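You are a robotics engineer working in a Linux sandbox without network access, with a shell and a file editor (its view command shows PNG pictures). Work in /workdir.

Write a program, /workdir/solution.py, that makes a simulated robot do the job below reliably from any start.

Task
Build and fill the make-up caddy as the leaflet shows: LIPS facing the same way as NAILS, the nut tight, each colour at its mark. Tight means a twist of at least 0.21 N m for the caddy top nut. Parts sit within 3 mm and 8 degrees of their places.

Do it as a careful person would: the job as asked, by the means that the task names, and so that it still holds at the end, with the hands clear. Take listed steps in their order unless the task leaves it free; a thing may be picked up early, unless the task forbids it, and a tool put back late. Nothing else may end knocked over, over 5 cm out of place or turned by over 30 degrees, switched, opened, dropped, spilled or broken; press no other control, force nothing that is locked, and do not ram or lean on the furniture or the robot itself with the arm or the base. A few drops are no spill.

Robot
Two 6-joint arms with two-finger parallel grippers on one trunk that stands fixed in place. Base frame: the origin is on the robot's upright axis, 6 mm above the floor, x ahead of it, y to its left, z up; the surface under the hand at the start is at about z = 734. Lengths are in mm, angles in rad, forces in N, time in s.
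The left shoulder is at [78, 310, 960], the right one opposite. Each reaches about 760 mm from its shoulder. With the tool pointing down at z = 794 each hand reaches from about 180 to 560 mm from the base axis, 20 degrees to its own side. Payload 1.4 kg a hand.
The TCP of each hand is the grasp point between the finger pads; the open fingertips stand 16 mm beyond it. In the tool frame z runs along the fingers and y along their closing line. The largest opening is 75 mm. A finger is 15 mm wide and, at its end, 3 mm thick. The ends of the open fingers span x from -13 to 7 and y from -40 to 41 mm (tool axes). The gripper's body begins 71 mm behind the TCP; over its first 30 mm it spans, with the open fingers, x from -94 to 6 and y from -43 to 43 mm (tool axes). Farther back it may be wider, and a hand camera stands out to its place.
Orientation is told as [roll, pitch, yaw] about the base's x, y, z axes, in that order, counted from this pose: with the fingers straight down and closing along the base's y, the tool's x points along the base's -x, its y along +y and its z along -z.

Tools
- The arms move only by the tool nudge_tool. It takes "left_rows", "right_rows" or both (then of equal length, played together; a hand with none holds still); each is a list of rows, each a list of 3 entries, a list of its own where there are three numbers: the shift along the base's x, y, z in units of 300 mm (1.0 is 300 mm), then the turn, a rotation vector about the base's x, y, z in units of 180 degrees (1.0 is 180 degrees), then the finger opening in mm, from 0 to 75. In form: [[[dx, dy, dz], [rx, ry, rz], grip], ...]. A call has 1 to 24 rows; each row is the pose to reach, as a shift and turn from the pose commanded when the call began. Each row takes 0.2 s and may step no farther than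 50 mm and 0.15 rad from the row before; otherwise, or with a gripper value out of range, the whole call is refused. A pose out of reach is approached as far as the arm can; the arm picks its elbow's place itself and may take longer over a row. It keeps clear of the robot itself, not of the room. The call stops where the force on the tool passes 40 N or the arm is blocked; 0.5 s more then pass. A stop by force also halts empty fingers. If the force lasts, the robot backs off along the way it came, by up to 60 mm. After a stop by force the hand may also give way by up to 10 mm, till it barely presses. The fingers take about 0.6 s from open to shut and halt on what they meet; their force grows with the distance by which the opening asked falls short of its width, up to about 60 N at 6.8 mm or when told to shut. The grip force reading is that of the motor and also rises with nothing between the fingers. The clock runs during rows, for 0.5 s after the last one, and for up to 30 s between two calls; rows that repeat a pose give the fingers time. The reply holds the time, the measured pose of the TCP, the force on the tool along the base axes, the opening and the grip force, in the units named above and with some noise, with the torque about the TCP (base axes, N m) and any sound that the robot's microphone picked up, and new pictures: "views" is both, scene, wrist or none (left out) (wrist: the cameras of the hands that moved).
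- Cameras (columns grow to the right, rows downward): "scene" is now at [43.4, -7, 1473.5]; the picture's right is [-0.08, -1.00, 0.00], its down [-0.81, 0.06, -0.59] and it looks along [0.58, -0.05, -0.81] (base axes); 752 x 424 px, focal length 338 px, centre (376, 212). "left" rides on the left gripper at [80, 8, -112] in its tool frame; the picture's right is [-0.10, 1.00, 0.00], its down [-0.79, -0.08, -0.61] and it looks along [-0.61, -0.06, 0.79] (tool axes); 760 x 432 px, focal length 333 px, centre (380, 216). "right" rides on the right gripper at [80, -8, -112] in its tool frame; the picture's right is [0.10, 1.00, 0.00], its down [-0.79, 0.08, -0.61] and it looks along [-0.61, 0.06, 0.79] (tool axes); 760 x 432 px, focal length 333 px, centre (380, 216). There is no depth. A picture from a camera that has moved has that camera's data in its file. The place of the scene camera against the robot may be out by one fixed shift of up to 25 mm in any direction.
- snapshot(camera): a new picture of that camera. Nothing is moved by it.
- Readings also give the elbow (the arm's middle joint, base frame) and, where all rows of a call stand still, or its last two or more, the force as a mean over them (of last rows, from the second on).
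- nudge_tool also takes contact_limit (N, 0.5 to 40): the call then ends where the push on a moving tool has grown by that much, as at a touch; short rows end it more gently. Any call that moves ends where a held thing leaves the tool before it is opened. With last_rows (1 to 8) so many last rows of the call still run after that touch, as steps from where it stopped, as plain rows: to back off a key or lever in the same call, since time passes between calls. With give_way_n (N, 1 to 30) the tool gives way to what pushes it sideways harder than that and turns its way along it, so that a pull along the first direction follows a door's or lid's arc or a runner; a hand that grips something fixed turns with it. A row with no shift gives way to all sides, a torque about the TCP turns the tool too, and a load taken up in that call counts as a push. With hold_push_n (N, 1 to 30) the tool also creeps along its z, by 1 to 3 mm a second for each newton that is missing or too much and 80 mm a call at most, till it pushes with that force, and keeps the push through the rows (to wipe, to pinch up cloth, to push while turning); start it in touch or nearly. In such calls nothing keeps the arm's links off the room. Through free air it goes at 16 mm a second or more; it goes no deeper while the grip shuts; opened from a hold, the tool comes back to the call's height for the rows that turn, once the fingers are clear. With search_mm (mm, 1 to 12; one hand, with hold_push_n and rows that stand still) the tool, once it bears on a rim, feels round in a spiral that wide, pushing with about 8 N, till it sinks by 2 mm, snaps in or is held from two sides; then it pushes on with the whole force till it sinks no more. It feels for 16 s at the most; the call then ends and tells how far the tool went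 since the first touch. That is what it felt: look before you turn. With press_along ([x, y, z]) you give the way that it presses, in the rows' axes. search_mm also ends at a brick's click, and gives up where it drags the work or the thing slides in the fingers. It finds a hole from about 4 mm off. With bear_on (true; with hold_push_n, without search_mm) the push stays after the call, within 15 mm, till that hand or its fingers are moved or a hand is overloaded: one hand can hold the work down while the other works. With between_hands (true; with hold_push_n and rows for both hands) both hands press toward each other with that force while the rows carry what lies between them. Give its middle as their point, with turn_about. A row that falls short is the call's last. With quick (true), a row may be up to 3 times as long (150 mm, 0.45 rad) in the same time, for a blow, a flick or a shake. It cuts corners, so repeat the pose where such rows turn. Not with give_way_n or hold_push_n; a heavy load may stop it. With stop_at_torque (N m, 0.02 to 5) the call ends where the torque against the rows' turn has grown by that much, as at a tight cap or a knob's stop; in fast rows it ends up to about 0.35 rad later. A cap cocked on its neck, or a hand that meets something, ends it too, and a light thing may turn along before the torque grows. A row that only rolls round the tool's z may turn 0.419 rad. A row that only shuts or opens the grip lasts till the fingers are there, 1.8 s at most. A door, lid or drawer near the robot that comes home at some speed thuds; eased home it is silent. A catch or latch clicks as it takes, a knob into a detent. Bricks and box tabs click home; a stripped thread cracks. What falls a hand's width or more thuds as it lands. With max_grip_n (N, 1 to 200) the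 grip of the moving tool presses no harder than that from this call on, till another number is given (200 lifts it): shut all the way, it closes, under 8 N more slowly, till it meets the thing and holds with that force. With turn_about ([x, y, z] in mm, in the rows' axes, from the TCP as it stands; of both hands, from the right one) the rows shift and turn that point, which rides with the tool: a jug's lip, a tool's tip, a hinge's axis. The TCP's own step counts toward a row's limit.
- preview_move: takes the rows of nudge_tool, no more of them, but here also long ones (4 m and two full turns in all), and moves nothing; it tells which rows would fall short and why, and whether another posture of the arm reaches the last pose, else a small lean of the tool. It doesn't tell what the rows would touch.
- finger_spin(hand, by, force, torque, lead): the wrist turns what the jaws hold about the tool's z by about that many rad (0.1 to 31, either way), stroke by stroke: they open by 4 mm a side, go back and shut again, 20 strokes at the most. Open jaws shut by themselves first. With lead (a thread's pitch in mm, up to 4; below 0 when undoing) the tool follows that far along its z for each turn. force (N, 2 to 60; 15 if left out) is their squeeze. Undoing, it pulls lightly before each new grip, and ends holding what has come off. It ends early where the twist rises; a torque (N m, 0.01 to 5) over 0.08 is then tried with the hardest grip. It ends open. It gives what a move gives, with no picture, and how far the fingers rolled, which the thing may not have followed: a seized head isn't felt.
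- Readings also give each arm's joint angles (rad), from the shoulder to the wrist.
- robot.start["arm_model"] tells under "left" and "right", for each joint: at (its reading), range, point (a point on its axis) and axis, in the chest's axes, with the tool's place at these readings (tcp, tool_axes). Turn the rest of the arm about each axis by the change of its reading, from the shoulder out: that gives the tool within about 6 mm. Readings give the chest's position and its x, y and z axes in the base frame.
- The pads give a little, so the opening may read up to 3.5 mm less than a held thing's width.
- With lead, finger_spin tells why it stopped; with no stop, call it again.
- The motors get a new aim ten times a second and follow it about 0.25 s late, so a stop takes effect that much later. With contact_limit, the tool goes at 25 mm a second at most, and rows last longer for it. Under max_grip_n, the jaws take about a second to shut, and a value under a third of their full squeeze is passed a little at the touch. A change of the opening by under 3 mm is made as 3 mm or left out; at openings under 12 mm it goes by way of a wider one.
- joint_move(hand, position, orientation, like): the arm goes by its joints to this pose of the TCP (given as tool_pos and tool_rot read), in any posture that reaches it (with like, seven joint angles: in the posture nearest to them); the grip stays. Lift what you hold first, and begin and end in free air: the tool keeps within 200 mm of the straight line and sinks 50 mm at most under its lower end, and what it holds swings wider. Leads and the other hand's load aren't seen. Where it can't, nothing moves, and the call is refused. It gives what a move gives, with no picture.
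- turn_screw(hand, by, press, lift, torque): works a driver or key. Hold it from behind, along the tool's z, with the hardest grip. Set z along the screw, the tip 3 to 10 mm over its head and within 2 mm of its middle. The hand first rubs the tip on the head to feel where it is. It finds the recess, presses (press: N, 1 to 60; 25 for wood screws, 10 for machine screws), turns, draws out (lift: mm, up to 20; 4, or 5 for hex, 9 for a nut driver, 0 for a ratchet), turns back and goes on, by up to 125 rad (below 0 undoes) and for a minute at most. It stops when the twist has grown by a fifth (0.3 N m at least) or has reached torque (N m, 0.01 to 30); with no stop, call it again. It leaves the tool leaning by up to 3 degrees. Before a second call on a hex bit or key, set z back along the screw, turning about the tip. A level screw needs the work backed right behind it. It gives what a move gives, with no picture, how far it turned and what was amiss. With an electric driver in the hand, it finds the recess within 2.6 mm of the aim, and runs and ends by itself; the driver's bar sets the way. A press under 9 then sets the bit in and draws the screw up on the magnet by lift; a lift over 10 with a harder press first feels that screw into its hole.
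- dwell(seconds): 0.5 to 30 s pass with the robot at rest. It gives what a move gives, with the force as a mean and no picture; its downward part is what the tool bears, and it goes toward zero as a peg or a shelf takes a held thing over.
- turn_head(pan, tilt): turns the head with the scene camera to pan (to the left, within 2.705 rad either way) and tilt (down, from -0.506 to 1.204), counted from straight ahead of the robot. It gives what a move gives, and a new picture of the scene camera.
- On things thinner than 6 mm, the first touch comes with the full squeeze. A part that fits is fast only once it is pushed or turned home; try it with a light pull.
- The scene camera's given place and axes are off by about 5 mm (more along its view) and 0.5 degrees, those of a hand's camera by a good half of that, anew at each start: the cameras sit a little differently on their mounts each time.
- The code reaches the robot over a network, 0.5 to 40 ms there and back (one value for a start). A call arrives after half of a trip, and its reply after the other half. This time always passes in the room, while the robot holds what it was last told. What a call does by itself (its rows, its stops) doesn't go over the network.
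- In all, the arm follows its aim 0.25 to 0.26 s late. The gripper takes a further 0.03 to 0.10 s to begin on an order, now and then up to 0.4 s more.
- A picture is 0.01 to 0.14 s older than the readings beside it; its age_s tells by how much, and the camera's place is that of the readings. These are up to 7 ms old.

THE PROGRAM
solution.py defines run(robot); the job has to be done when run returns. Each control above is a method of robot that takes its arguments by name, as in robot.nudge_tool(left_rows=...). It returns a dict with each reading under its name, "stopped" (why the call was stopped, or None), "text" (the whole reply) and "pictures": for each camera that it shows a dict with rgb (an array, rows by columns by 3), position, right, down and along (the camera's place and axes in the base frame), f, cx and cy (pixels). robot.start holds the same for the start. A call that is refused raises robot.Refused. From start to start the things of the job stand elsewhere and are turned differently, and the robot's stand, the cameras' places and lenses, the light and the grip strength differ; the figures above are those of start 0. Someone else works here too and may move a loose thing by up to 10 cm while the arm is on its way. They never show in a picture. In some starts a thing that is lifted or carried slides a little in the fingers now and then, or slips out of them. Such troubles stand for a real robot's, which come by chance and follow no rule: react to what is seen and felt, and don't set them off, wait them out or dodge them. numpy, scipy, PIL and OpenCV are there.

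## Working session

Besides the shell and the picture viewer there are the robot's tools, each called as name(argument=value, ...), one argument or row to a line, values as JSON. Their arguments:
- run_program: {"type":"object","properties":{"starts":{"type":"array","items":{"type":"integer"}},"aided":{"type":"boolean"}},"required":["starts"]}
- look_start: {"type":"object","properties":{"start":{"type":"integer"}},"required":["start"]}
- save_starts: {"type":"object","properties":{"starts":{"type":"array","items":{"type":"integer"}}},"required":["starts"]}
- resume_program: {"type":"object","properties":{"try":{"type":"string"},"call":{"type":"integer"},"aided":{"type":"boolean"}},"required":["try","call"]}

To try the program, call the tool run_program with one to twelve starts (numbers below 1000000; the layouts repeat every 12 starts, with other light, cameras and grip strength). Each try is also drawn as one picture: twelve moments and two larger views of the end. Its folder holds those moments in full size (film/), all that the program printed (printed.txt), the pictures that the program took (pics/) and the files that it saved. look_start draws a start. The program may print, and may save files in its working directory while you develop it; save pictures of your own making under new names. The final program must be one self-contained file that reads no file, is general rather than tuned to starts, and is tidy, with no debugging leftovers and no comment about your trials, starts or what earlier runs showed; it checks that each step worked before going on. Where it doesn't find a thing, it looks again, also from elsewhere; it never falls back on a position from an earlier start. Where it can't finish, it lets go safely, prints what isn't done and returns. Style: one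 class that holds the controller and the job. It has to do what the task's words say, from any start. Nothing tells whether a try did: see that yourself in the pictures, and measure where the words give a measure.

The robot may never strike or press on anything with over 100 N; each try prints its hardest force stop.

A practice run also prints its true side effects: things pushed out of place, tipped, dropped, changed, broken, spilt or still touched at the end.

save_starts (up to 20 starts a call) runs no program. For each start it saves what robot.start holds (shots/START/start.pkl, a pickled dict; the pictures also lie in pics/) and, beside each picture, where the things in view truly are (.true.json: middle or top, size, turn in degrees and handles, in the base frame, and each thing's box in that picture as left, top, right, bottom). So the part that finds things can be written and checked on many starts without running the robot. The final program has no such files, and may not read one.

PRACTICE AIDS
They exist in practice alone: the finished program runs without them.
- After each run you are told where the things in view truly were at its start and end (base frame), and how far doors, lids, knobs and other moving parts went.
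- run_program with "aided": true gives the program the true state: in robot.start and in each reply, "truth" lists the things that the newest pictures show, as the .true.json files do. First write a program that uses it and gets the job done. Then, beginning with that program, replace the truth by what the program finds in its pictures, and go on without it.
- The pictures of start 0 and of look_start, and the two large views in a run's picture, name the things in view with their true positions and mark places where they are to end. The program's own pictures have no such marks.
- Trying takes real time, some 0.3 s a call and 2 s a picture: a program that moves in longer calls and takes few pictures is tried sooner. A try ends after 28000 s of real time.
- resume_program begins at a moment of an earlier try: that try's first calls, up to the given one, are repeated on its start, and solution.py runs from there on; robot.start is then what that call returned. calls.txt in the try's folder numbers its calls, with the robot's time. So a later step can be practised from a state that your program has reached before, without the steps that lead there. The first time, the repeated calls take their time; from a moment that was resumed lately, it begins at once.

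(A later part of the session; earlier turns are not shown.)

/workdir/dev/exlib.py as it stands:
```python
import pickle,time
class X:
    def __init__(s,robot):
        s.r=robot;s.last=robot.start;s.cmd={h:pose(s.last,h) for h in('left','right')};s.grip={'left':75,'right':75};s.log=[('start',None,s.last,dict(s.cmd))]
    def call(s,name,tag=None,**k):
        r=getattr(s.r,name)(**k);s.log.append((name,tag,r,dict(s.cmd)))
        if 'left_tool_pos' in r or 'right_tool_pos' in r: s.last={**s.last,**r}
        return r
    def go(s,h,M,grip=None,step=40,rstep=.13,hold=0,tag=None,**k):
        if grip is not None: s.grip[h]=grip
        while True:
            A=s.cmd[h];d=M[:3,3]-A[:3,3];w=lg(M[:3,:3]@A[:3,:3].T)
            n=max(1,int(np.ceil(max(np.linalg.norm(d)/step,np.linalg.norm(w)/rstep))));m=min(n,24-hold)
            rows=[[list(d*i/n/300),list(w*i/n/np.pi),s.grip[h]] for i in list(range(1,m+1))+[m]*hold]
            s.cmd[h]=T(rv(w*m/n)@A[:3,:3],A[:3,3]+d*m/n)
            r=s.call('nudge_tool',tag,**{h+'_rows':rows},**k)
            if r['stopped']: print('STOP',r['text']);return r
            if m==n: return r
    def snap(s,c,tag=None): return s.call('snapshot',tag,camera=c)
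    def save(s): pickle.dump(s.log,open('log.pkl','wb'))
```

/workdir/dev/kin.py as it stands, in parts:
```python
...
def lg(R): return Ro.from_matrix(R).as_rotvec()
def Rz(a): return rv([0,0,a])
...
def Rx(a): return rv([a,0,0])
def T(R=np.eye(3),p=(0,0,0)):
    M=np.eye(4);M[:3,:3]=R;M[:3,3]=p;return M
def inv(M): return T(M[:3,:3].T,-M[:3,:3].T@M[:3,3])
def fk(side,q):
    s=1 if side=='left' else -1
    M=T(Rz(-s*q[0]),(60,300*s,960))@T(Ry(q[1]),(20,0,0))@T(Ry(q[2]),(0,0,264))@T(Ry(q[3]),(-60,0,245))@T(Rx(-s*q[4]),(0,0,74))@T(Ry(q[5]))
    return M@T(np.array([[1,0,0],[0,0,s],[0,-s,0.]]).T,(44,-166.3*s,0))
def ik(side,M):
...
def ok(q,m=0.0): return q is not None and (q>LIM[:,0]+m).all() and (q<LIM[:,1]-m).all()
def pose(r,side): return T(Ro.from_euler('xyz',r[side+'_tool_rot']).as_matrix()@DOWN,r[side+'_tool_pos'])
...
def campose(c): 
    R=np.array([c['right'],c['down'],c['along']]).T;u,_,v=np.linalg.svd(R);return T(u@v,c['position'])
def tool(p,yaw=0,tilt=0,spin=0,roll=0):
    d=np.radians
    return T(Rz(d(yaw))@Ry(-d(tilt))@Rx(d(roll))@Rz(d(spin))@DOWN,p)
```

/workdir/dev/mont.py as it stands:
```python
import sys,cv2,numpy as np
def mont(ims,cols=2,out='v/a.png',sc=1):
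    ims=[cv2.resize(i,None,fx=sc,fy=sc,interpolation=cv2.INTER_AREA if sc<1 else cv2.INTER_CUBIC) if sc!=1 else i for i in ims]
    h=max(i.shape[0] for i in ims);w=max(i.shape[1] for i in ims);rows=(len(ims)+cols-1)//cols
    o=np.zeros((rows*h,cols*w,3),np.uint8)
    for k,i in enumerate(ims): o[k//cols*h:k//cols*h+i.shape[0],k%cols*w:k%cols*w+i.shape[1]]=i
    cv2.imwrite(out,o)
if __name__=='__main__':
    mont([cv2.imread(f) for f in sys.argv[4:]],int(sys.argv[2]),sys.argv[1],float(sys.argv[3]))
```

View /workdir/v/a.png

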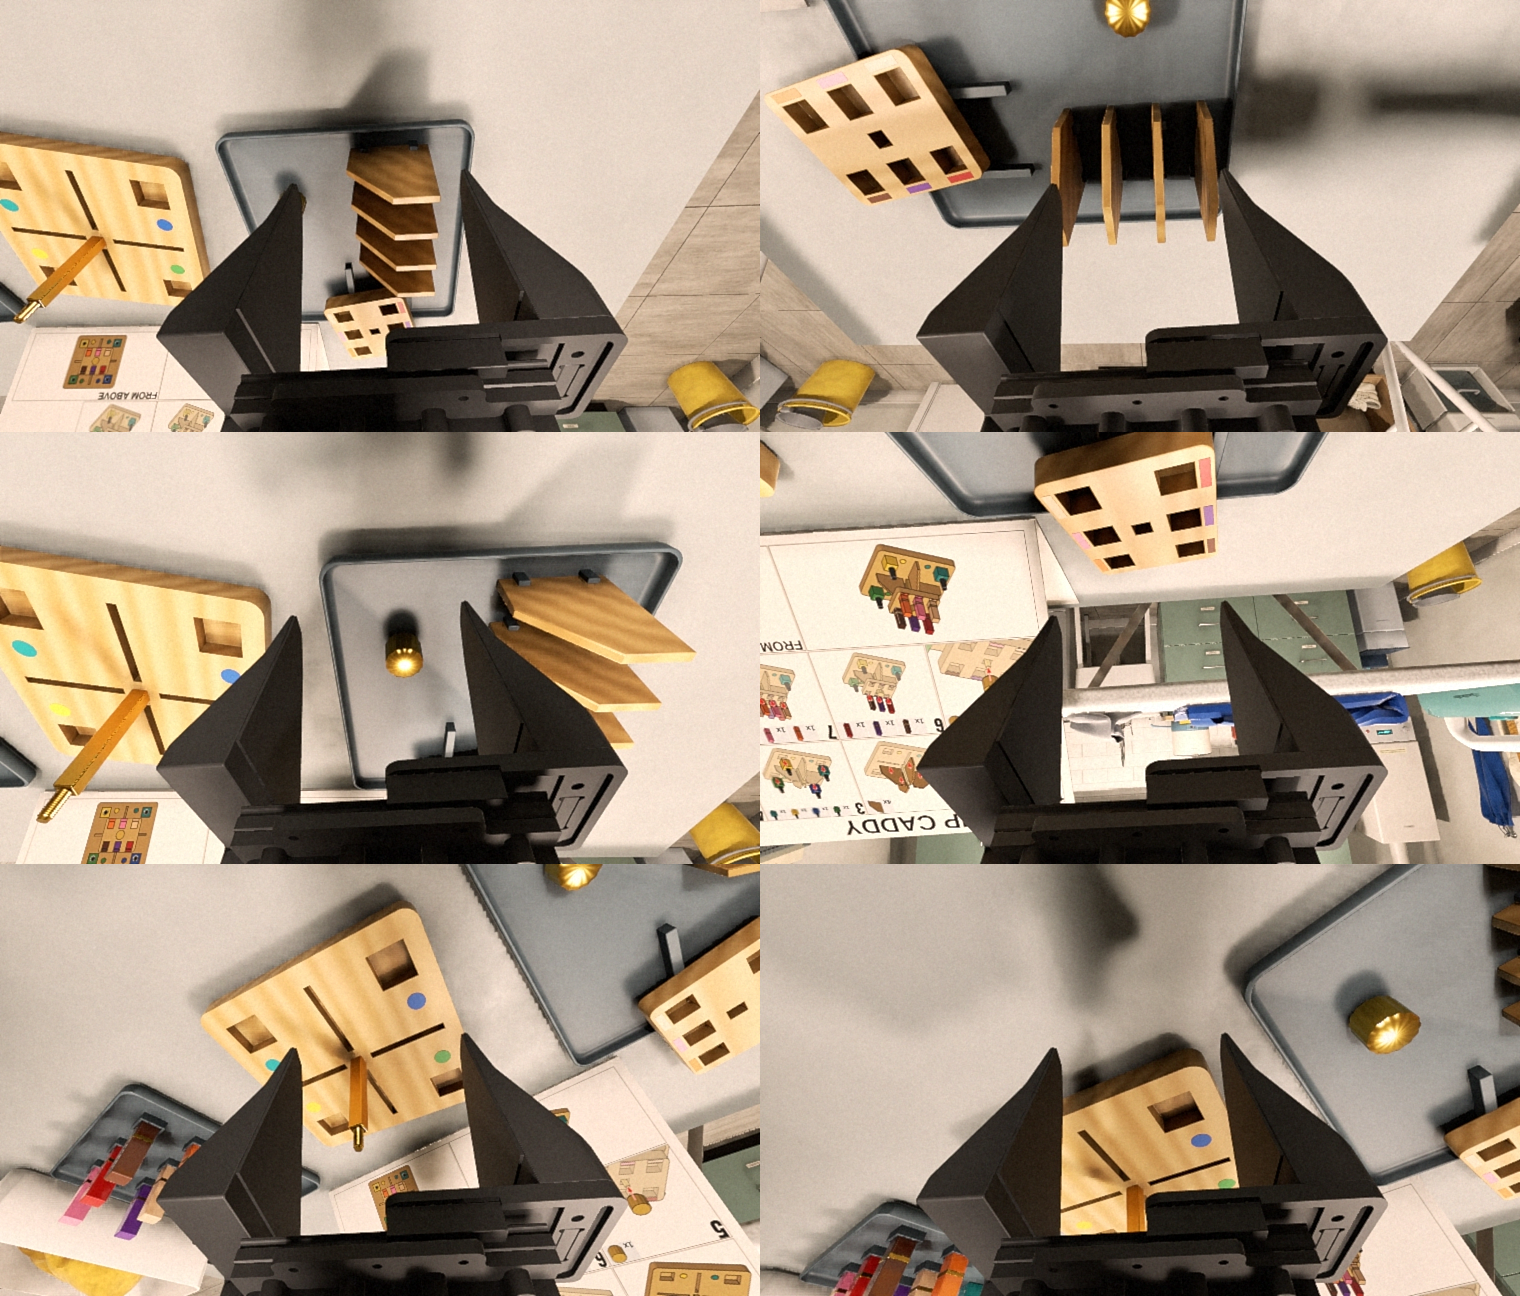

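View /workdir/v/b.png

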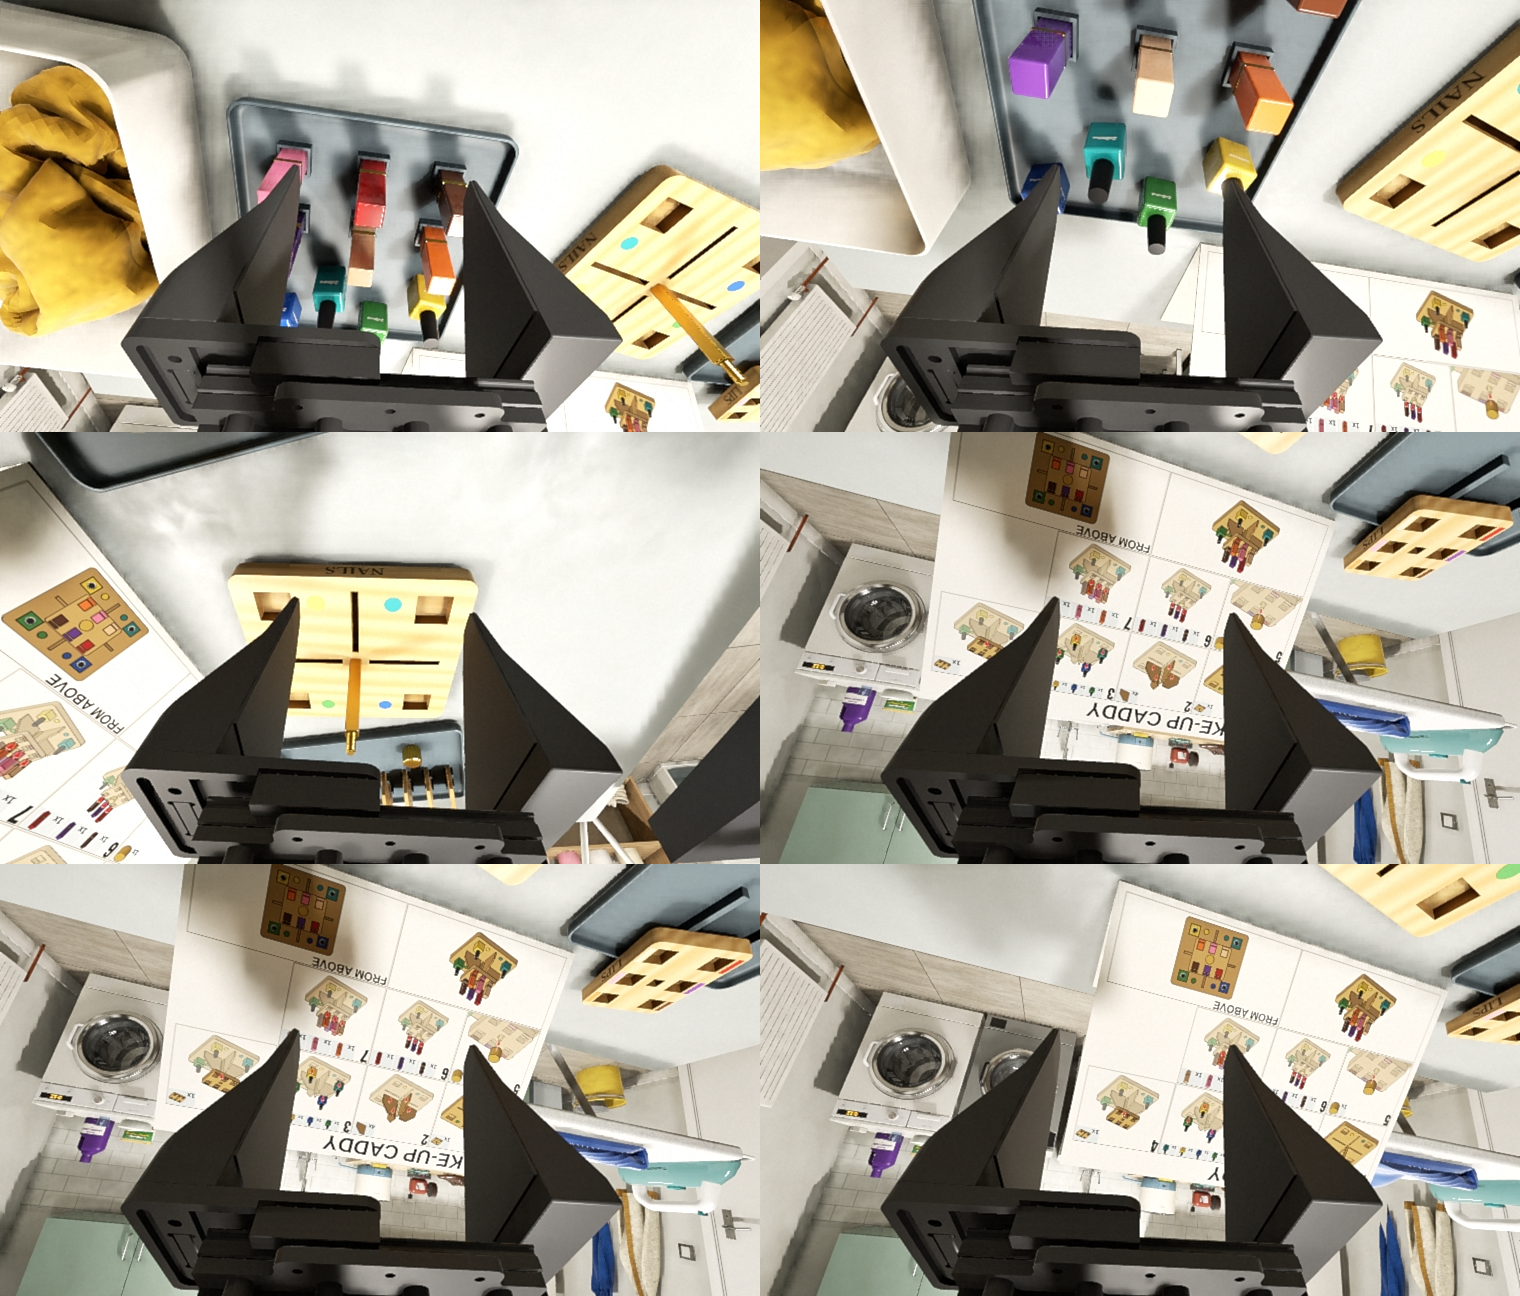

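```bash
cd /workdir; python3 - <<'E'
import cv2,sys,json
sys.path.insert(0,'dev')
from mont import mont
a=cv2.imread('runs/002_start0/pics/030_right.png')[::-1,::-1]
b=cv2.imread('runs/002_start0/pics/010_left.png')[::-1,::-1]
c=cv2.imread('runs/002_start0/pics/028_right.png')[::-1,::-1]
mont([a[160:432,210:510],b[30:330,480:760]],2,'v/a.png',2.6)
for s in range(12):
    print([(t['tilt'],t['foot_top_z']) for t in json.load(open(f'shots/{s}/pics/000_scene.true.json'))['things'] if 'tier' in t['name']],end='')
E
grep -v truth runs/002_start0/printed.txt | grep -A1 '^q' | cut -c1-200 | tail -22
```

```text
[(0, [752.0, 770.0])][(13, [737.0, 790.0])][(0, [765.0, 783.0])][(0, [763.0, 781.0])][(0, [748.0, 766.0])][(0, [758.0, 776.0])][(0, [752.0, 770.0])][(0, [768.0, 786.0])][(17, [738.0, 792.0])][(18, [730.0, 783.0])][(15, [741.0, 793.0])][(0, [766.0, 784.0])]q [0.291 0.81  1.289 1.042 1.571 0.291] True
[-1.4  1.5  3.1] [-0.005 -0.007  0.001  0.012 -0.004  0.009] 1.5744645595550537
q [0.102 0.942 1.039 0.465 1.636 0.078] True
[-4.4 -2.2  3.7] [ 0.004 -0.02   0.02   0.003 -0.001  0.008] 0.9241900444030762
q None False
[19.6 20.6 -4. ] [ 0.56   1.127  0.419  1.506  1.595 -0.07 ] 1.0761828422546387
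q [ 0.623  0.852  1.254  1.035  1.571 -0.075] True
[ 17.1  23.4 -13.5] [-0.061 -0.028  0.1   -0.124  0.024  0.005] 0.5924777984619141
q [ 0.623  0.819  0.793  1.53   1.571 -0.075] True
[ 18.3  23.8 -17.4] [-0.063 -0.079  0.198 -0.174  0.024  0.003] 0.677330493927002
q [-0.104  0.491  1.612  1.039  1.571 -0.104] True
[-5.7  0.3  2.1] [-0.001 -0.018  0.02   0.003  0.002 -0.001] 1.0721733570098877
q [-0.084  0.813  1.067  1.088  1.556 -0.083] True
[ 2.6 -3.4  4. ] [-0.002 -0.001 -0.015  0.005  0.011 -0.008] 0.647899866104126
q [ 0.326  0.694  1.188  1.15   1.435 -0.888] True
[-0.3 -3.  -9.1] [-0.005  0.018  0.009 -0.01   0.007  0.005] 1.2827551364898682
q None False
[-10.6 -11.9  -3.2] [0.45  1.026 0.3   1.182 1.791 0.257] 1.3947885036468506
q None False
[-79.6 -99.6  50.8] [0.454 1.049 0.278 1.189 1.789 0.26 ] 0.3781466484069824
q [0.314 1.097 0.467 0.818 1.791 0.226] True
[-82.  -99.8  36.6] [-0.166 -0.474  0.634 -0.036 -0.166 -0.21 ] 0.7078900337219238
```

View /workdir/v/a.png

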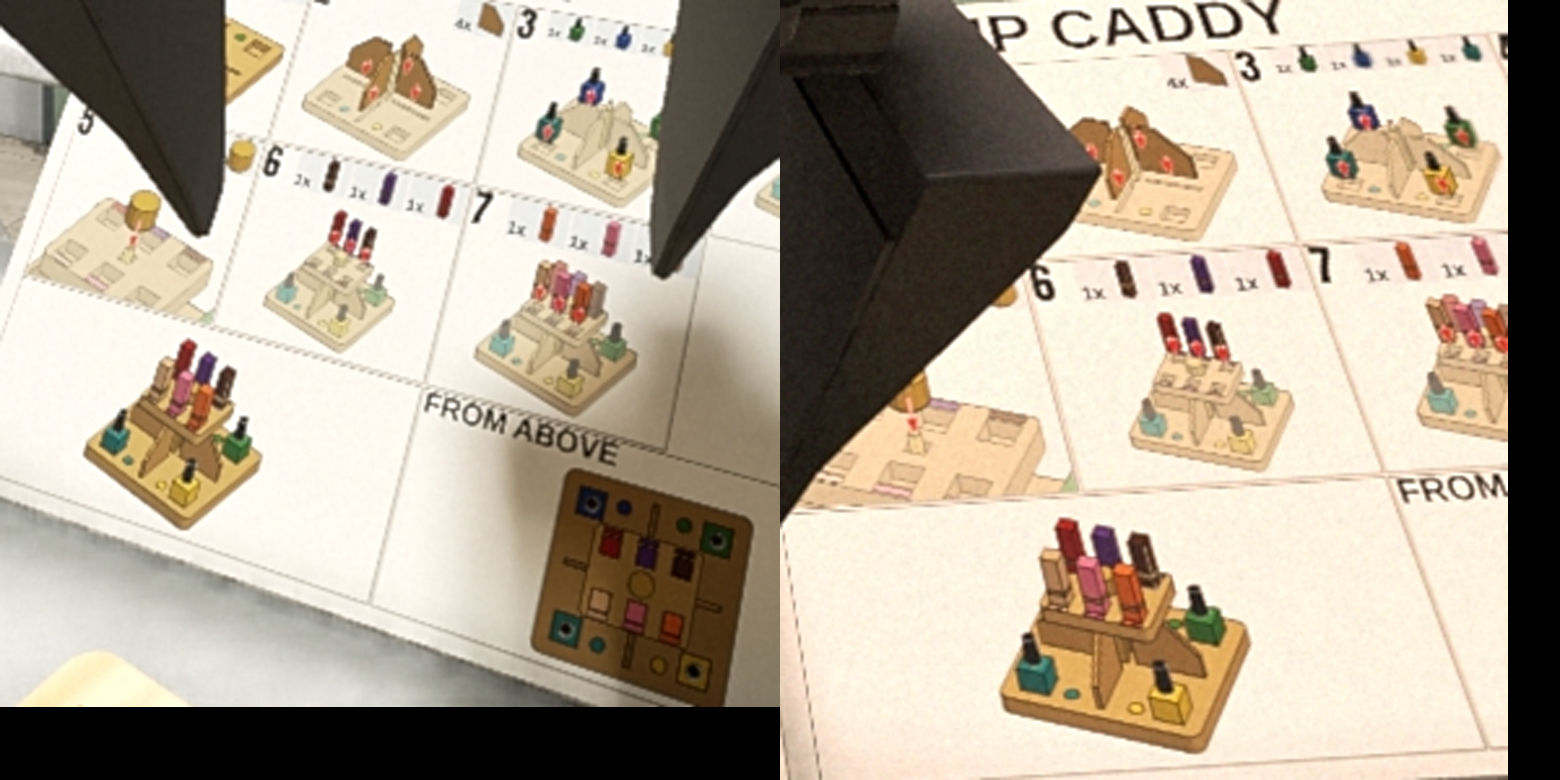

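View /workdir/runs/002_start0/film.png

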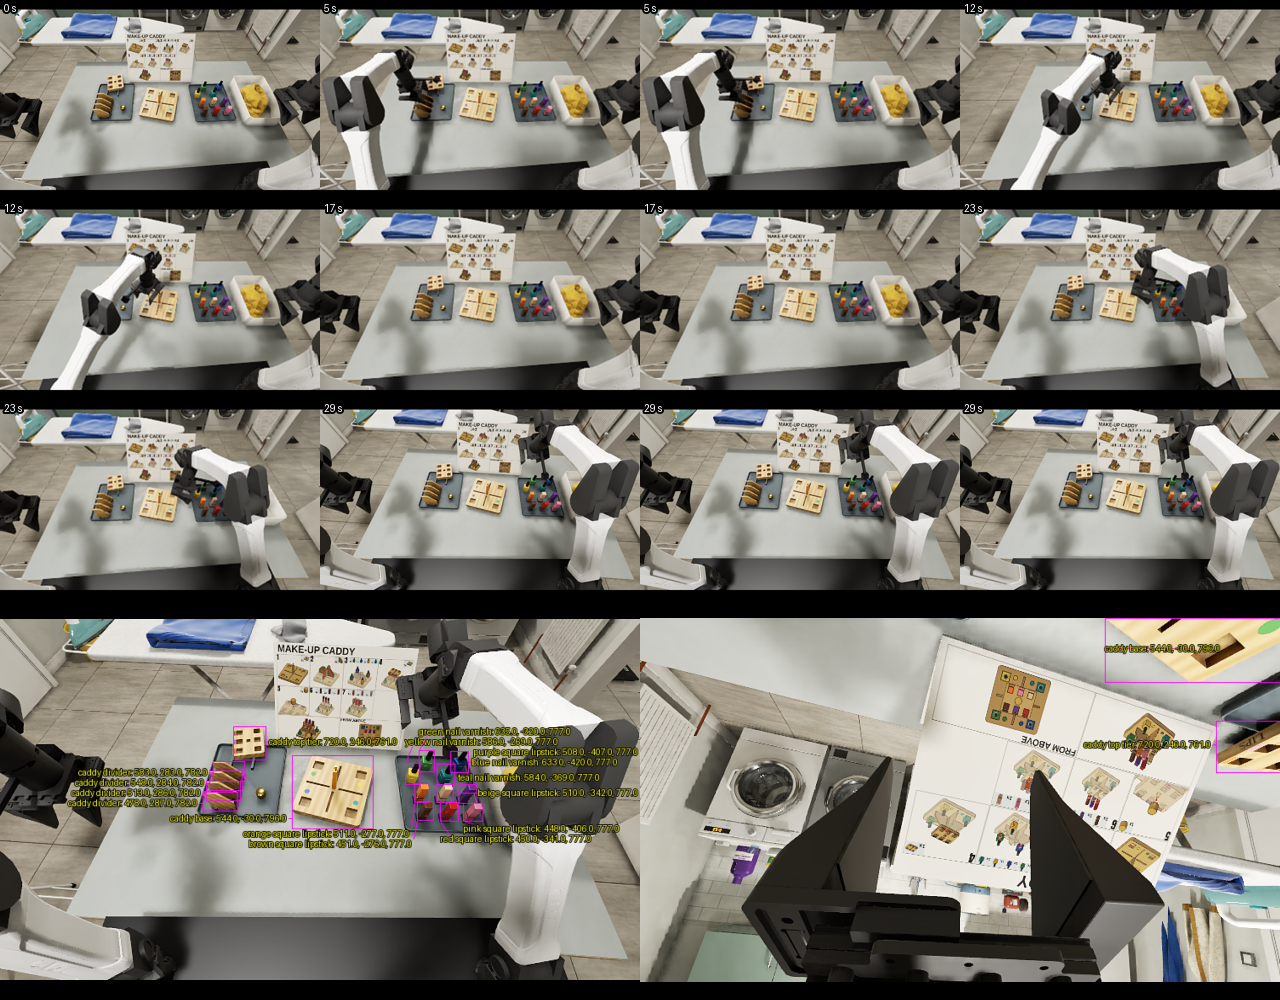

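```bash
cd /workdir
cat >> dev/exlib.py <<'E'
    def goq(s,h,M,grip=None,tag=None,**k):
        if grip is not None: s.grip[h]=grip
        q0=ik(h,s.cmd[h]);q1=ik(h,M);n=1
        while True:
            P=[fk(h,q0+(q1-q0)*i/n) for i in range(n+1)]
            if all(np.linalg.norm(a[:3,3]-b[:3,3])<42 and np.linalg.norm(lg(a[:3,:3]@b[:3,:3].T))<.14 for a,b in zip(P,P[1:])): break
            n+=1
        P=P[1:]
        while P:
            A=s.cmd[h];rows=[[list((B[:3,3]-A[:3,3])/300),list(lg(B[:3,:3]@A[:3,:3].T)/np.pi),s.grip[h]] for B in P[:20]]
            s.cmd[h]=P[:20][-1];P=P[20:]
            r=s.call('nudge_tool',tag,**{h+'_rows':rows},**k)
            if r['stopped']: print('STOP',r['text']);return r
        return r
def thing(r,name): return [t for t in r['truth'] if name in t['name']]
np.set_printoptions(precision=3,suppress=True,linewidth=150)
E
cat > dev/e2.py <<'E'
def run(robot):
    x=X(robot);rng=np.random.default_rng(1)
    try:
        b=np.array(thing(robot.start,'base')[0]['centre']);b[2]-=44
        C={h:inv(pose(robot.start,h))@campose(robot.start['pictures'][h]) for h in('left','right')}
        park={'left':tool([200,520,1000],50),'right':tool([200,-520,1000],-50)}
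        for h in park: x.goq(h,park[h])
        x.call('turn_head','scene',pan=0,tilt=1.0)
        for h in('left','right'):
            for g in (50,30,20,6,0,75):
                x.go(h,x.cmd[h],grip=g,hold=4);x.snap(h,'grip')
            x.goq(h,tool([330,200 if h=='left' else -200,1000]))
            n=0
            while n<22:
                R=tool([0,0,0],rng.uniform(-180,180),rng.uniform(0,45),rng.uniform(-180,180))
                Cc=R@C[h];u,v=rng.uniform(-200,200),rng.uniform(-135,-100)
                d=np.array([u,v,333.]);d*=rng.uniform(250,380)/np.linalg.norm(d)
                R[:3,3]=b-Cc[:3,:3]@d-Cc[:3,3]
                if R[2,3]<915 or (R@C[h])[2,3]<960 or (R@[-94,0,-71,1])[2]<950 or R[0,3]>620 or not ok(ik(h,R),.08) or ik(h,R)[2]<.5: continue
                q0=ik(h,x.cmd[h]);q1=ik(h,R)
                if min(fk(h,q0+(q1-q0)*t)[2,3] for t in np.linspace(0,1,10))<905 or max(fk(h,q0+(q1-q0)*t)[0,3] for t in np.linspace(0,1,10))>630: continue
                n+=1;x.goq(h,R);x.call('dwell',seconds=.5);x.snap(h,'base')
            x.goq(h,tool([330,200 if h=='left' else -200,1000]));x.goq(h,park[h])
    finally: x.save()
E
cat dev/kin.py dev/exlib.py dev/e2.py > solution.py
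```

```text
(no output)
```

run_program(
  starts=[2,3,5],
  aided=true,
)

```text
start 2: the program ran to its end; ended at 217 s after 168 calls; force stops 0; side effects: none; picture: runs/003_start2/film.png
truly, at the start (base frame, mm): caddy base middle [492.0, 22.0, 810.0], turned -158.0 degrees; caddy divider middle [388.0, 367.0, 796.0], turned -84.0 degrees; caddy divider middle [423.0, 371.0, 796.0], turned -84.0 degrees; caddy divider middle [458.0, 374.0, 796.0], turned -84.0 degrees; caddy divider middle [493.0, 378.0, 796.0], turned -84.0 degrees; teal nail varnish middle [634.0, -260.0, 790.0], turned -76.0 degrees; yellow nail varnish middle [624.0, -160.0, 790.0], turned -96.0 degrees; blue nail varnish middle [688.0, -305.0, 790.0], turned -69.0 degrees; green nail varnish middle [679.0, -205.0, 790.0], turned -89.0 degrees; caddy top tier middle [580.0, 343.0, 774.0], turned -99.0 degrees; beige square lipstick middle [557.0, -242.0, 790.0], turned -84.0 degrees; pink square lipstick middle [503.0, -313.0, 790.0], turned -84.0 degrees; orange square lipstick middle [550.0, -178.0, 790.0], turned -84.0 degrees; red square lipstick middle [497.0, -248.0, 790.0], turned -84.0 degrees; purple square lipstick middle [563.0, -307.0, 790.0], turned -84.0 degrees; brown square lipstick middle [491.0, -184.0, 790.0], turned -84.0 degrees
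truly, at the end (base frame, mm): caddy base middle [492.0, 22.0, 810.0], turned -158.0 degrees; caddy divider middle [388.0, 367.0, 796.0], turned -84.0 degrees; caddy divider middle [423.0, 371.0, 796.0], turned -84.0 degrees; caddy divider middle [458.0, 374.0, 796.0], turned -84.0 degrees; caddy divider middle [493.0, 378.0, 796.0], turned -84.0 degrees; teal nail varnish middle [634.0, -260.0, 790.0], turned -76.0 degrees; yellow nail varnish middle [624.0, -160.0, 790.0], turned -96.0 degrees; blue nail varnish middle [688.0, -305.0, 790.0], turned -69.0 degrees; green nail varnish middle [679.0, -205.0, 790.0], turned -89.0 degrees; caddy top tier middle [580.0, 343.0, 774.0], turned -99.0 degrees; beige square lipstick middle [557.0, -242.0, 790.0], turned -84.0 degrees; pink square lipstick middle [503.0, -313.0, 790.0], turned -84.0 degrees; orange square lipstick middle [550.0, -178.0, 790.0], turned -84.0 degrees; red square lipstick middle [497.0, -248.0, 790.0], turned -84.0 degrees; purple square lipstick middle [563.0, -307.0, 790.0], turned -84.0 degrees; brown square lipstick middle [491.0, -184.0, 790.0], turned -84.0 degrees

start 3: the program ran to its end; ended at 196 s after 166 calls; force stops 0; side effects: none; picture: runs/003_start3/film.png
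truly, at the start (base frame, mm): caddy base middle [494.0, -63.0, 807.0], turned -97.0 degrees; caddy divider middle [480.0, 280.0, 794.0], turned -93.0 degrees; caddy divider middle [515.0, 278.0, 794.0], turned -93.0 degrees; caddy divider middle [550.0, 276.0, 794.0], turned -93.0 degrees; caddy divider middle [585.0, 275.0, 794.0], turned -93.0 degrees; teal nail varnish middle [555.0, -355.0, 788.0], turned -82.0 degrees; yellow nail varnish middle [555.0, -255.0, 788.0], turned -102.0 degrees; blue nail varnish middle [605.0, -405.0, 788.0], turned -75.0 degrees; green nail varnish middle [605.0, -305.0, 788.0], turned -95.0 degrees; caddy top tier middle [683.0, 308.0, 772.0], turned -43.0 degrees; beige square lipstick middle [480.0, -329.0, 788.0], turned -90.0 degrees; pink square lipstick middle [420.0, -394.0, 788.0], turned -90.0 degrees; orange square lipstick middle [480.0, -264.0, 788.0], turned -90.0 degrees; red square lipstick middle [420.0, -329.0, 788.0], turned -90.0 degrees; purple square lipstick middle [480.0, -394.0, 788.0], turned -90.0 degrees; brown square lipstick middle [420.0, -264.0, 788.0], turned -90.0 degrees
truly, at the end (base frame, mm): caddy base middle [494.0, -63.0, 807.0], turned -97.0 degrees; caddy divider middle [480.0, 280.0, 794.0], turned -93.0 degrees; caddy divider middle [515.0, 278.0, 794.0], turned -93.0 degrees; caddy divider middle [550.0, 276.0, 794.0], turned -93.0 degrees; caddy divider middle [585.0, 275.0, 794.0], turned -93.0 degrees; teal nail varnish middle [555.0, -355.0, 788.0], turned -82.0 degrees; yellow nail varnish middle [555.0, -255.0, 788.0], turned -102.0 degrees; blue nail varnish middle [605.0, -405.0, 788.0], turned -75.0 degrees; green nail varnish middle [605.0, -305.0, 788.0], turned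 -95.0 degrees; caddy top tier middle [683.0, 308.0, 772.0], turned -43.0 degrees; beige square lipstick middle [480.0, -329.0, 788.0], turned -90.0 degrees; pink square lipstick middle [420.0, -394.0, 788.0], turned -90.0 degrees; orange square lipstick middle [480.0, -264.0, 788.0], turned -90.0 degrees; red square lipstick middle [420.0, -329.0, 788.0], turned -90.0 degrees; purple square lipstick middle [480.0, -394.0, 788.0], turned -90.0 degrees; brown square lipstick middle [420.0, -264.0, 788.0], turned -90.0 degrees

start 5: the program ran to its end; ended at 211 s after 167 calls; force stops 0; side effects: none; picture: runs/003_start5/film.png
truly, at the start (base frame, mm): caddy base middle [476.0, 43.0, 803.0], turned 135.0 degrees; caddy divider middle [434.0, 359.0, 789.0], turned -88.0 degrees; caddy divider middle [469.0, 360.0, 789.0], turned -88.0 degrees; caddy divider middle [504.0, 362.0, 789.0], turned -88.0 degrees; caddy divider middle [539.0, 363.0, 789.0], turned -88.0 degrees; teal nail varnish middle [608.0, -267.0, 783.0], turned -79.0 degrees; yellow nail varnish middle [603.0, -167.0, 783.0], turned -99.0 degrees; blue nail varnish middle [660.0, -315.0, 783.0], turned -72.0 degrees; green nail varnish middle [655.0, -215.0, 783.0], turned -92.0 degrees; caddy top tier middle [628.0, 403.0, 767.0], turned 57.0 degrees; beige square lipstick middle [532.0, -246.0, 783.0], turned -87.0 degrees; pink square lipstick middle [475.0, -314.0, 783.0], turned -87.0 degrees; orange square lipstick middle [528.0, -181.0, 783.0], turned -87.0 degrees; red square lipstick middle [472.0, -249.0, 783.0], turned -87.0 degrees; purple square lipstick middle [535.0, -311.0, 783.0], turned -87.0 degrees; brown square lipstick middle [469.0, -184.0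, 783.0], turned -87.0 degrees
truly, at the end (base frame, mm): caddy base middle [476.0, 43.0, 803.0], turned 135.0 degrees; caddy divider middle [434.0, 359.0, 789.0], turned -88.0 degrees; caddy divider middle [469.0, 360.0, 789.0], turned -88.0 degrees; caddy divider middle [504.0, 362.0, 789.0], turned -88.0 degrees; caddy divider middle [539.0, 363.0, 789.0], turned -88.0 degrees; teal nail varnish middle [608.0, -267.0, 783.0], turned -79.0 degrees; yellow nail varnish middle [603.0, -167.0, 783.0], turned -99.0 degrees; blue nail varnish middle [660.0, -315.0, 783.0], turned -72.0 degrees; green nail varnish middle [655.0, -215.0, 783.0], turned -92.0 degrees; caddy top tier middle [628.0, 403.0, 767.0], turned 57.0 degrees; beige square lipstick middle [532.0, -246.0, 783.0], turned -87.0 degrees; pink square lipstick middle [475.0, -314.0, 783.0], turned -87.0 degrees; orange square lipstick middle [528.0, -181.0, 783.0], turned -87.0 degrees; red square lipstick middle [472.0, -249.0, 783.0], turned -87.0 degrees; purple square lipstick middle [535.0, -311.0, 783.0], turned -87.0 degrees; brown square lipstick middle [469.0, -184.0, 783.0], turned -87.0 degrees
```

```bash
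cd /workdir; ls runs; df -h . | tail -1
```

```text
002_start0
003_start2
003_start3
003_start5
/dev/vda        252G  1.8G   80G   3% /
```

```bash
cd /workdir; cat > dev/g1.py <<'E'
import sys;sys.path.insert(0,'dev')
from kin import *
from mont import mont
import pickle,cv2
np.set_printoptions(precision=2,suppress=True,linewidth=150)
L=pickle.load(open('runs/003_start2/log.pkl','rb'))
ims=[r['pictures']['left']['rgb'][:,:,::-1] for n,t,r,c in L if t=='base' and 'left' in r['pictures']]
mont(ims[:12],3,'v/a.png',.6)
E
python3 dev/g1.py
```

```text
(no output)
```

View /workdir/v/a.png

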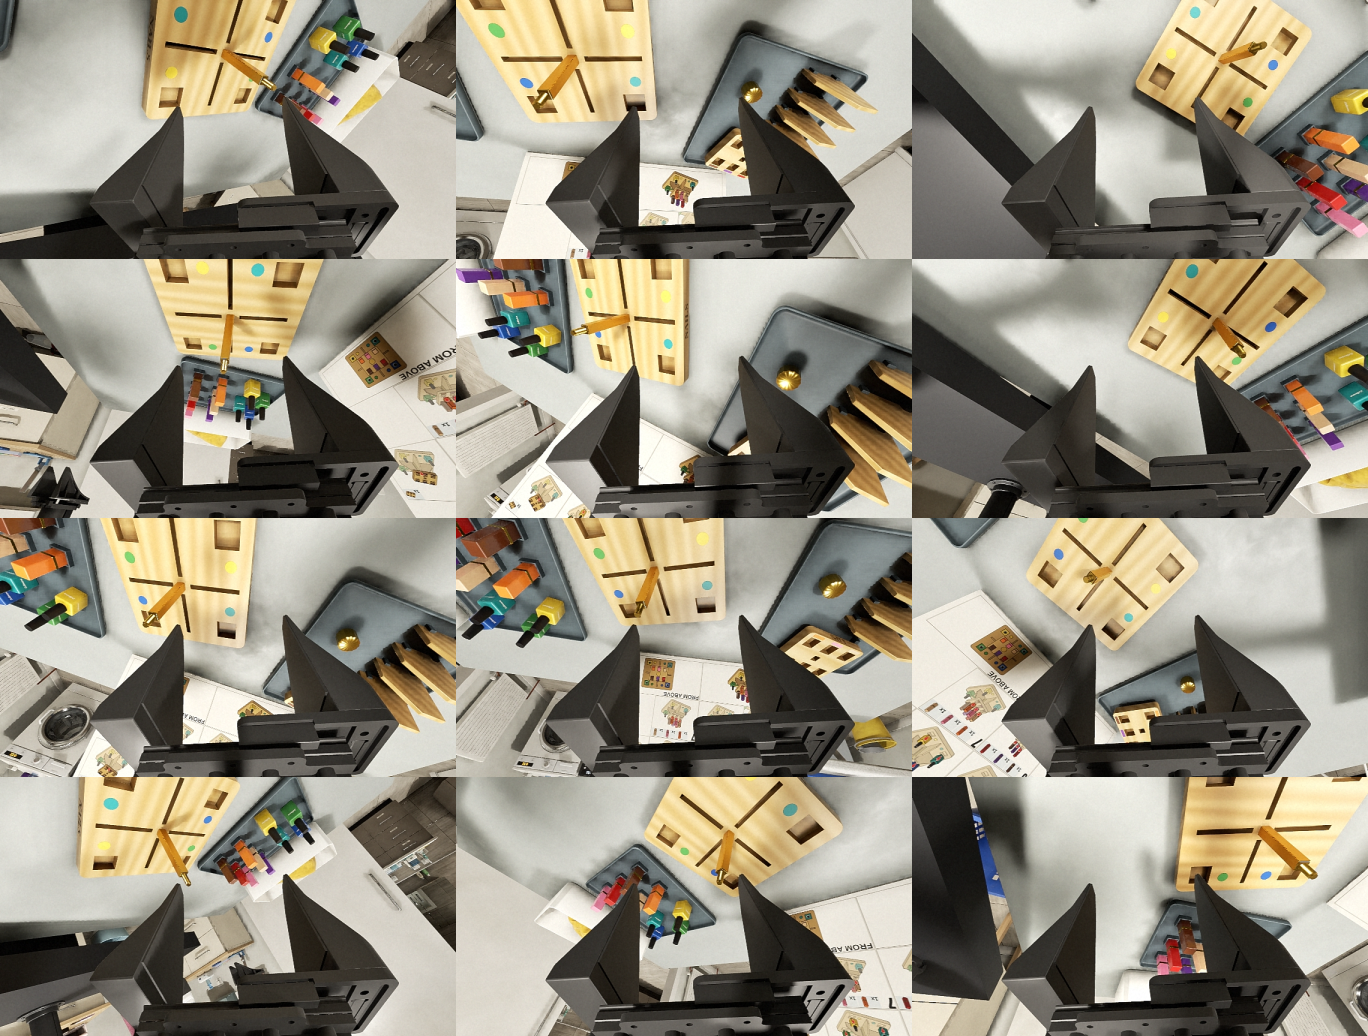

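```bash
cd /workdir; cat > dev/g1.py <<'E'
import sys;sys.path.insert(0,'dev')
from kin import *
from mont import mont
import pickle,cv2
np.set_printoptions(precision=2,suppress=True,linewidth=150)
def rect(c,M,w,h,k):
    A=inv(campose(c))@M;K=np.array([[c['f'],0,c['cx']],[0,c['f'],c['cy']],[0,0,1]])
    H=K@A[:3,[0,1,3]]@np.array([[1/k,0,-w/2],[0,-1/k,h/2],[0,0,1]])
    return cv2.warpPerspective(c['rgb'][:,:,::-1].copy(),H,(int(w*k),int(h*k)),flags=cv2.WARP_INVERSE_MAP|cv2.INTER_CUBIC)
L=pickle.load(open('runs/003_start2/log.pkl','rb'))
cs=[r['pictures']['left'] for n,t,r,c in L if t=='base' and 'left' in r['pictures']]
L0=pickle.load(open('runs/002_start0/log.pkl','rb'))
c0=[r['pictures']['left'] for n,t,r,c in L0 if n=='snapshot' and 'left' in r['pictures']]
mont([rect(cs[8],T(Rz(np.radians(-158)),(492,22,767)),250,250,2),rect(c0[1],T(Rz(np.radians(9)),(720,246,770)),166,166,3),rect(c0[2],T(Rz(np.radians(-93))@Rx(np.pi/2),(475,287,782)),125,125,4)],3,'v/a.png')
E
python3 dev/g1.py
```

```text
(no output)
```

View /workdir/v/a.png

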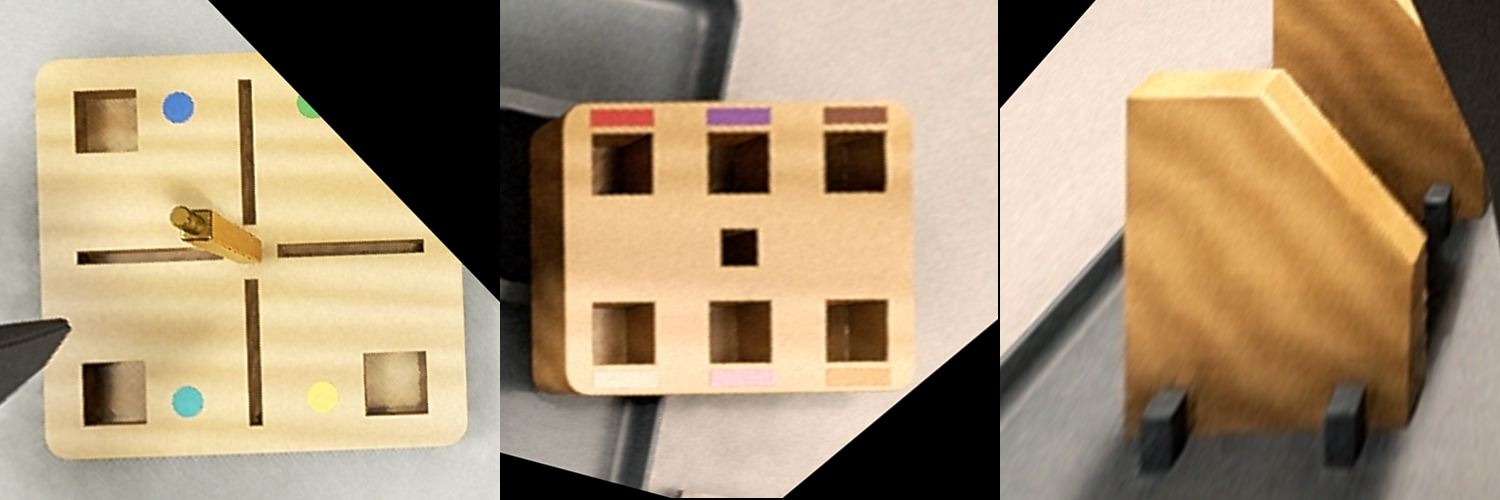

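```bash
cd /workdir; cat > dev/g2.py <<'E'
import sys;sys.path.insert(0,'dev')
from kin import *
from mont import mont
import pickle,cv2
L=pickle.load(open('runs/003_start2/log.pkl','rb'))
ims=[(np.clip((r['pictures'][h]['rgb'][150:,100:660,::-1]/255.)**.6*255,0,255)).astype(np.uint8) for h in('left','right') for n,t,r,c in L if t=='grip' and h in r['pictures']]
mont([ims[i] for i in(5,2,4,11,8,9)],3,'v/a.png',.9)
print([(r['left_finger_gap'],r['right_finger_gap']) for n,t,r,c in L if n=='nudge_tool'][:9])
E
python3 dev/g2.py
cat > dev/e3.py <<'E'
def look(C,eye,at,up):
    z=np.array(at,float)-eye;z/=np.linalg.norm(z);x=np.cross(z,up);x/=np.linalg.norm(x)
    return T(np.array([x,np.cross(z,x),z]).T@Rx(-.33),eye)@inv(C)
def run(robot):
    x=X(robot);rng=np.random.default_rng(1)
    try:
        C={h:inv(pose(robot.start,h))@campose(robot.start['pictures'][h]) for h in('left','right')}
        x.goq('left',tool([300,200,1000]));x.goq('right',tool([300,-250,1000]))
        M=tool([330,-70,1000],75,55);print(ik('right',M),ok(ik('right',M)))
        x.goq('right',M)
        for yaw,tilt in((0,0),(-90,0),(-150,0),(50,0)):
            M=tool([350,60,880],yaw,tilt);print(ik('left',M),ok(ik('left',M)))
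            x.goq('left',M);x.snap('right','finger')
    finally: x.save()
E
cat dev/kin.py dev/exlib.py dev/e3.py > solution.py
```

```text
[(75.1, 75.1), (75.1, 75.1), (50.0, 75.1), (30.1, 75.1), (20.0, 75.1), (5.9, 75.1), (0.0, 75.1), (74.3, 75.1), (74.3, 75.1)]
```

View /workdir/v/a.png

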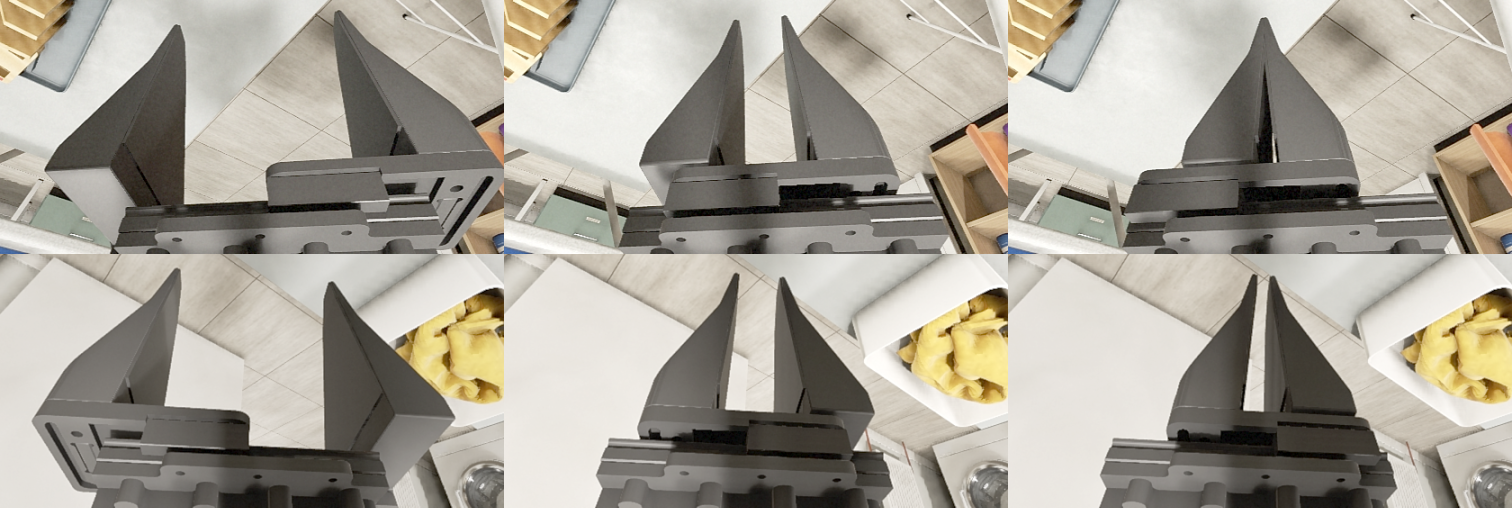

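run_program(
  starts=[0],
)

```text
start 0: the program ran to its end; ended at 20 s after 12 calls; force stops 0; side effects: none; picture: runs/004_start0/film.png
truly, at the start (base frame, mm): caddy base middle [544.0, -30.0, 796.0], turned -16.0 degrees; caddy divider middle [478.0, 287.0, 782.0], turned -93.0 degrees; caddy divider middle [513.0, 286.0, 782.0], turned -93.0 degrees; caddy divider middle [548.0, 284.0, 782.0], turned -93.0 degrees; caddy divider middle [583.0, 283.0, 782.0], turned -93.0 degrees; teal nail varnish middle [584.0, -369.0, 777.0], turned -83.0 degrees; yellow nail varnish middle [586.0, -269.0, 777.0], turned -103.0 degrees; blue nail varnish middle [633.0, -420.0, 777.0], turned -76.0 degrees; green nail varnish middle [635.0, -320.0, 777.0], turned -96.0 degrees; caddy top tier middle [720.0, 246.0, 761.0], turned 9.0 degrees; beige square lipstick middle [510.0, -342.0, 777.0], turned -91.0 degrees; pink square lipstick middle [448.0, -406.0, 777.0], turned -91.0 degrees; orange square lipstick middle [511.0, -277.0, 777.0], turned -91.0 degrees; red square lipstick middle [450.0, -341.0, 777.0], turned -91.0 degrees; purple square lipstick middle [508.0, -407.0, 777.0], turned -91.0 degrees; brown square lipstick middle [451.0, -276.0, 777.0], turned -91.0 degrees
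truly, at the end (base frame, mm): caddy base middle [544.0, -30.0, 796.0], turned -16.0 degrees; caddy divider middle [478.0, 287.0, 782.0], turned -93.0 degrees; caddy divider middle [513.0, 286.0, 782.0], turned -93.0 degrees; caddy divider middle [548.0, 284.0, 782.0], turned -93.0 degrees; caddy divider middle [583.0, 283.0, 782.0], turned -93.0 degrees; yellow nail varnish middle [586.0, -269.0, 777.0], turned -103.0 degrees; green nail varnish middle [635.0, -320.0, 777.0], turned -96.0 degrees; caddy top tier middle [720.0, 246.0, 761.0], turned 9.0 degrees; beige square lipstick middle [510.0, -342.0, 777.0], turned -91.0 degrees; pink square lipstick middle [448.0, -406.0, 777.0], turned -91.0 degrees; red square lipstick middle [450.0, -341.0, 777.0], turned -91.0 degrees; brown square lipstick middle [451.0, -276.0, 777.0], turned -91.0 degrees; caddy top nut middle [523.0, 185.0, 753.0], turned -93.0 degrees; divider tray middle [586.0, 242.0, 744.0], turned -93.0 degrees; make-up tray middle [540.0, -343.0, 743.0], turned -91.0 degrees
[ 0.471 -0.192  2.139  0.432  0.916 -0.568] True
[0.623 0.587 1.462 1.092 1.571 0.623] True
[ 0.775  0.566  1.496  1.08   1.571 -0.796] True
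[ 0.805  0.409  1.733  1.     1.571 -1.813] True
[0.575 0.466 1.649 1.026 1.571 1.448] True
```

```bash
cd /workdir; python3 - <<'E'
import cv2,sys,glob,numpy as np
sys.path.insert(0,'dev')
from mont import mont
f=sorted(glob.glob('runs/004_start0/pics/*right.png'))[1:]
mont([((cv2.imread(i)[::-1,::-1]/255.)**.6*255).astype(np.uint8) for i in f],2,'v/b.png')
E
```

```text
(no output)
```

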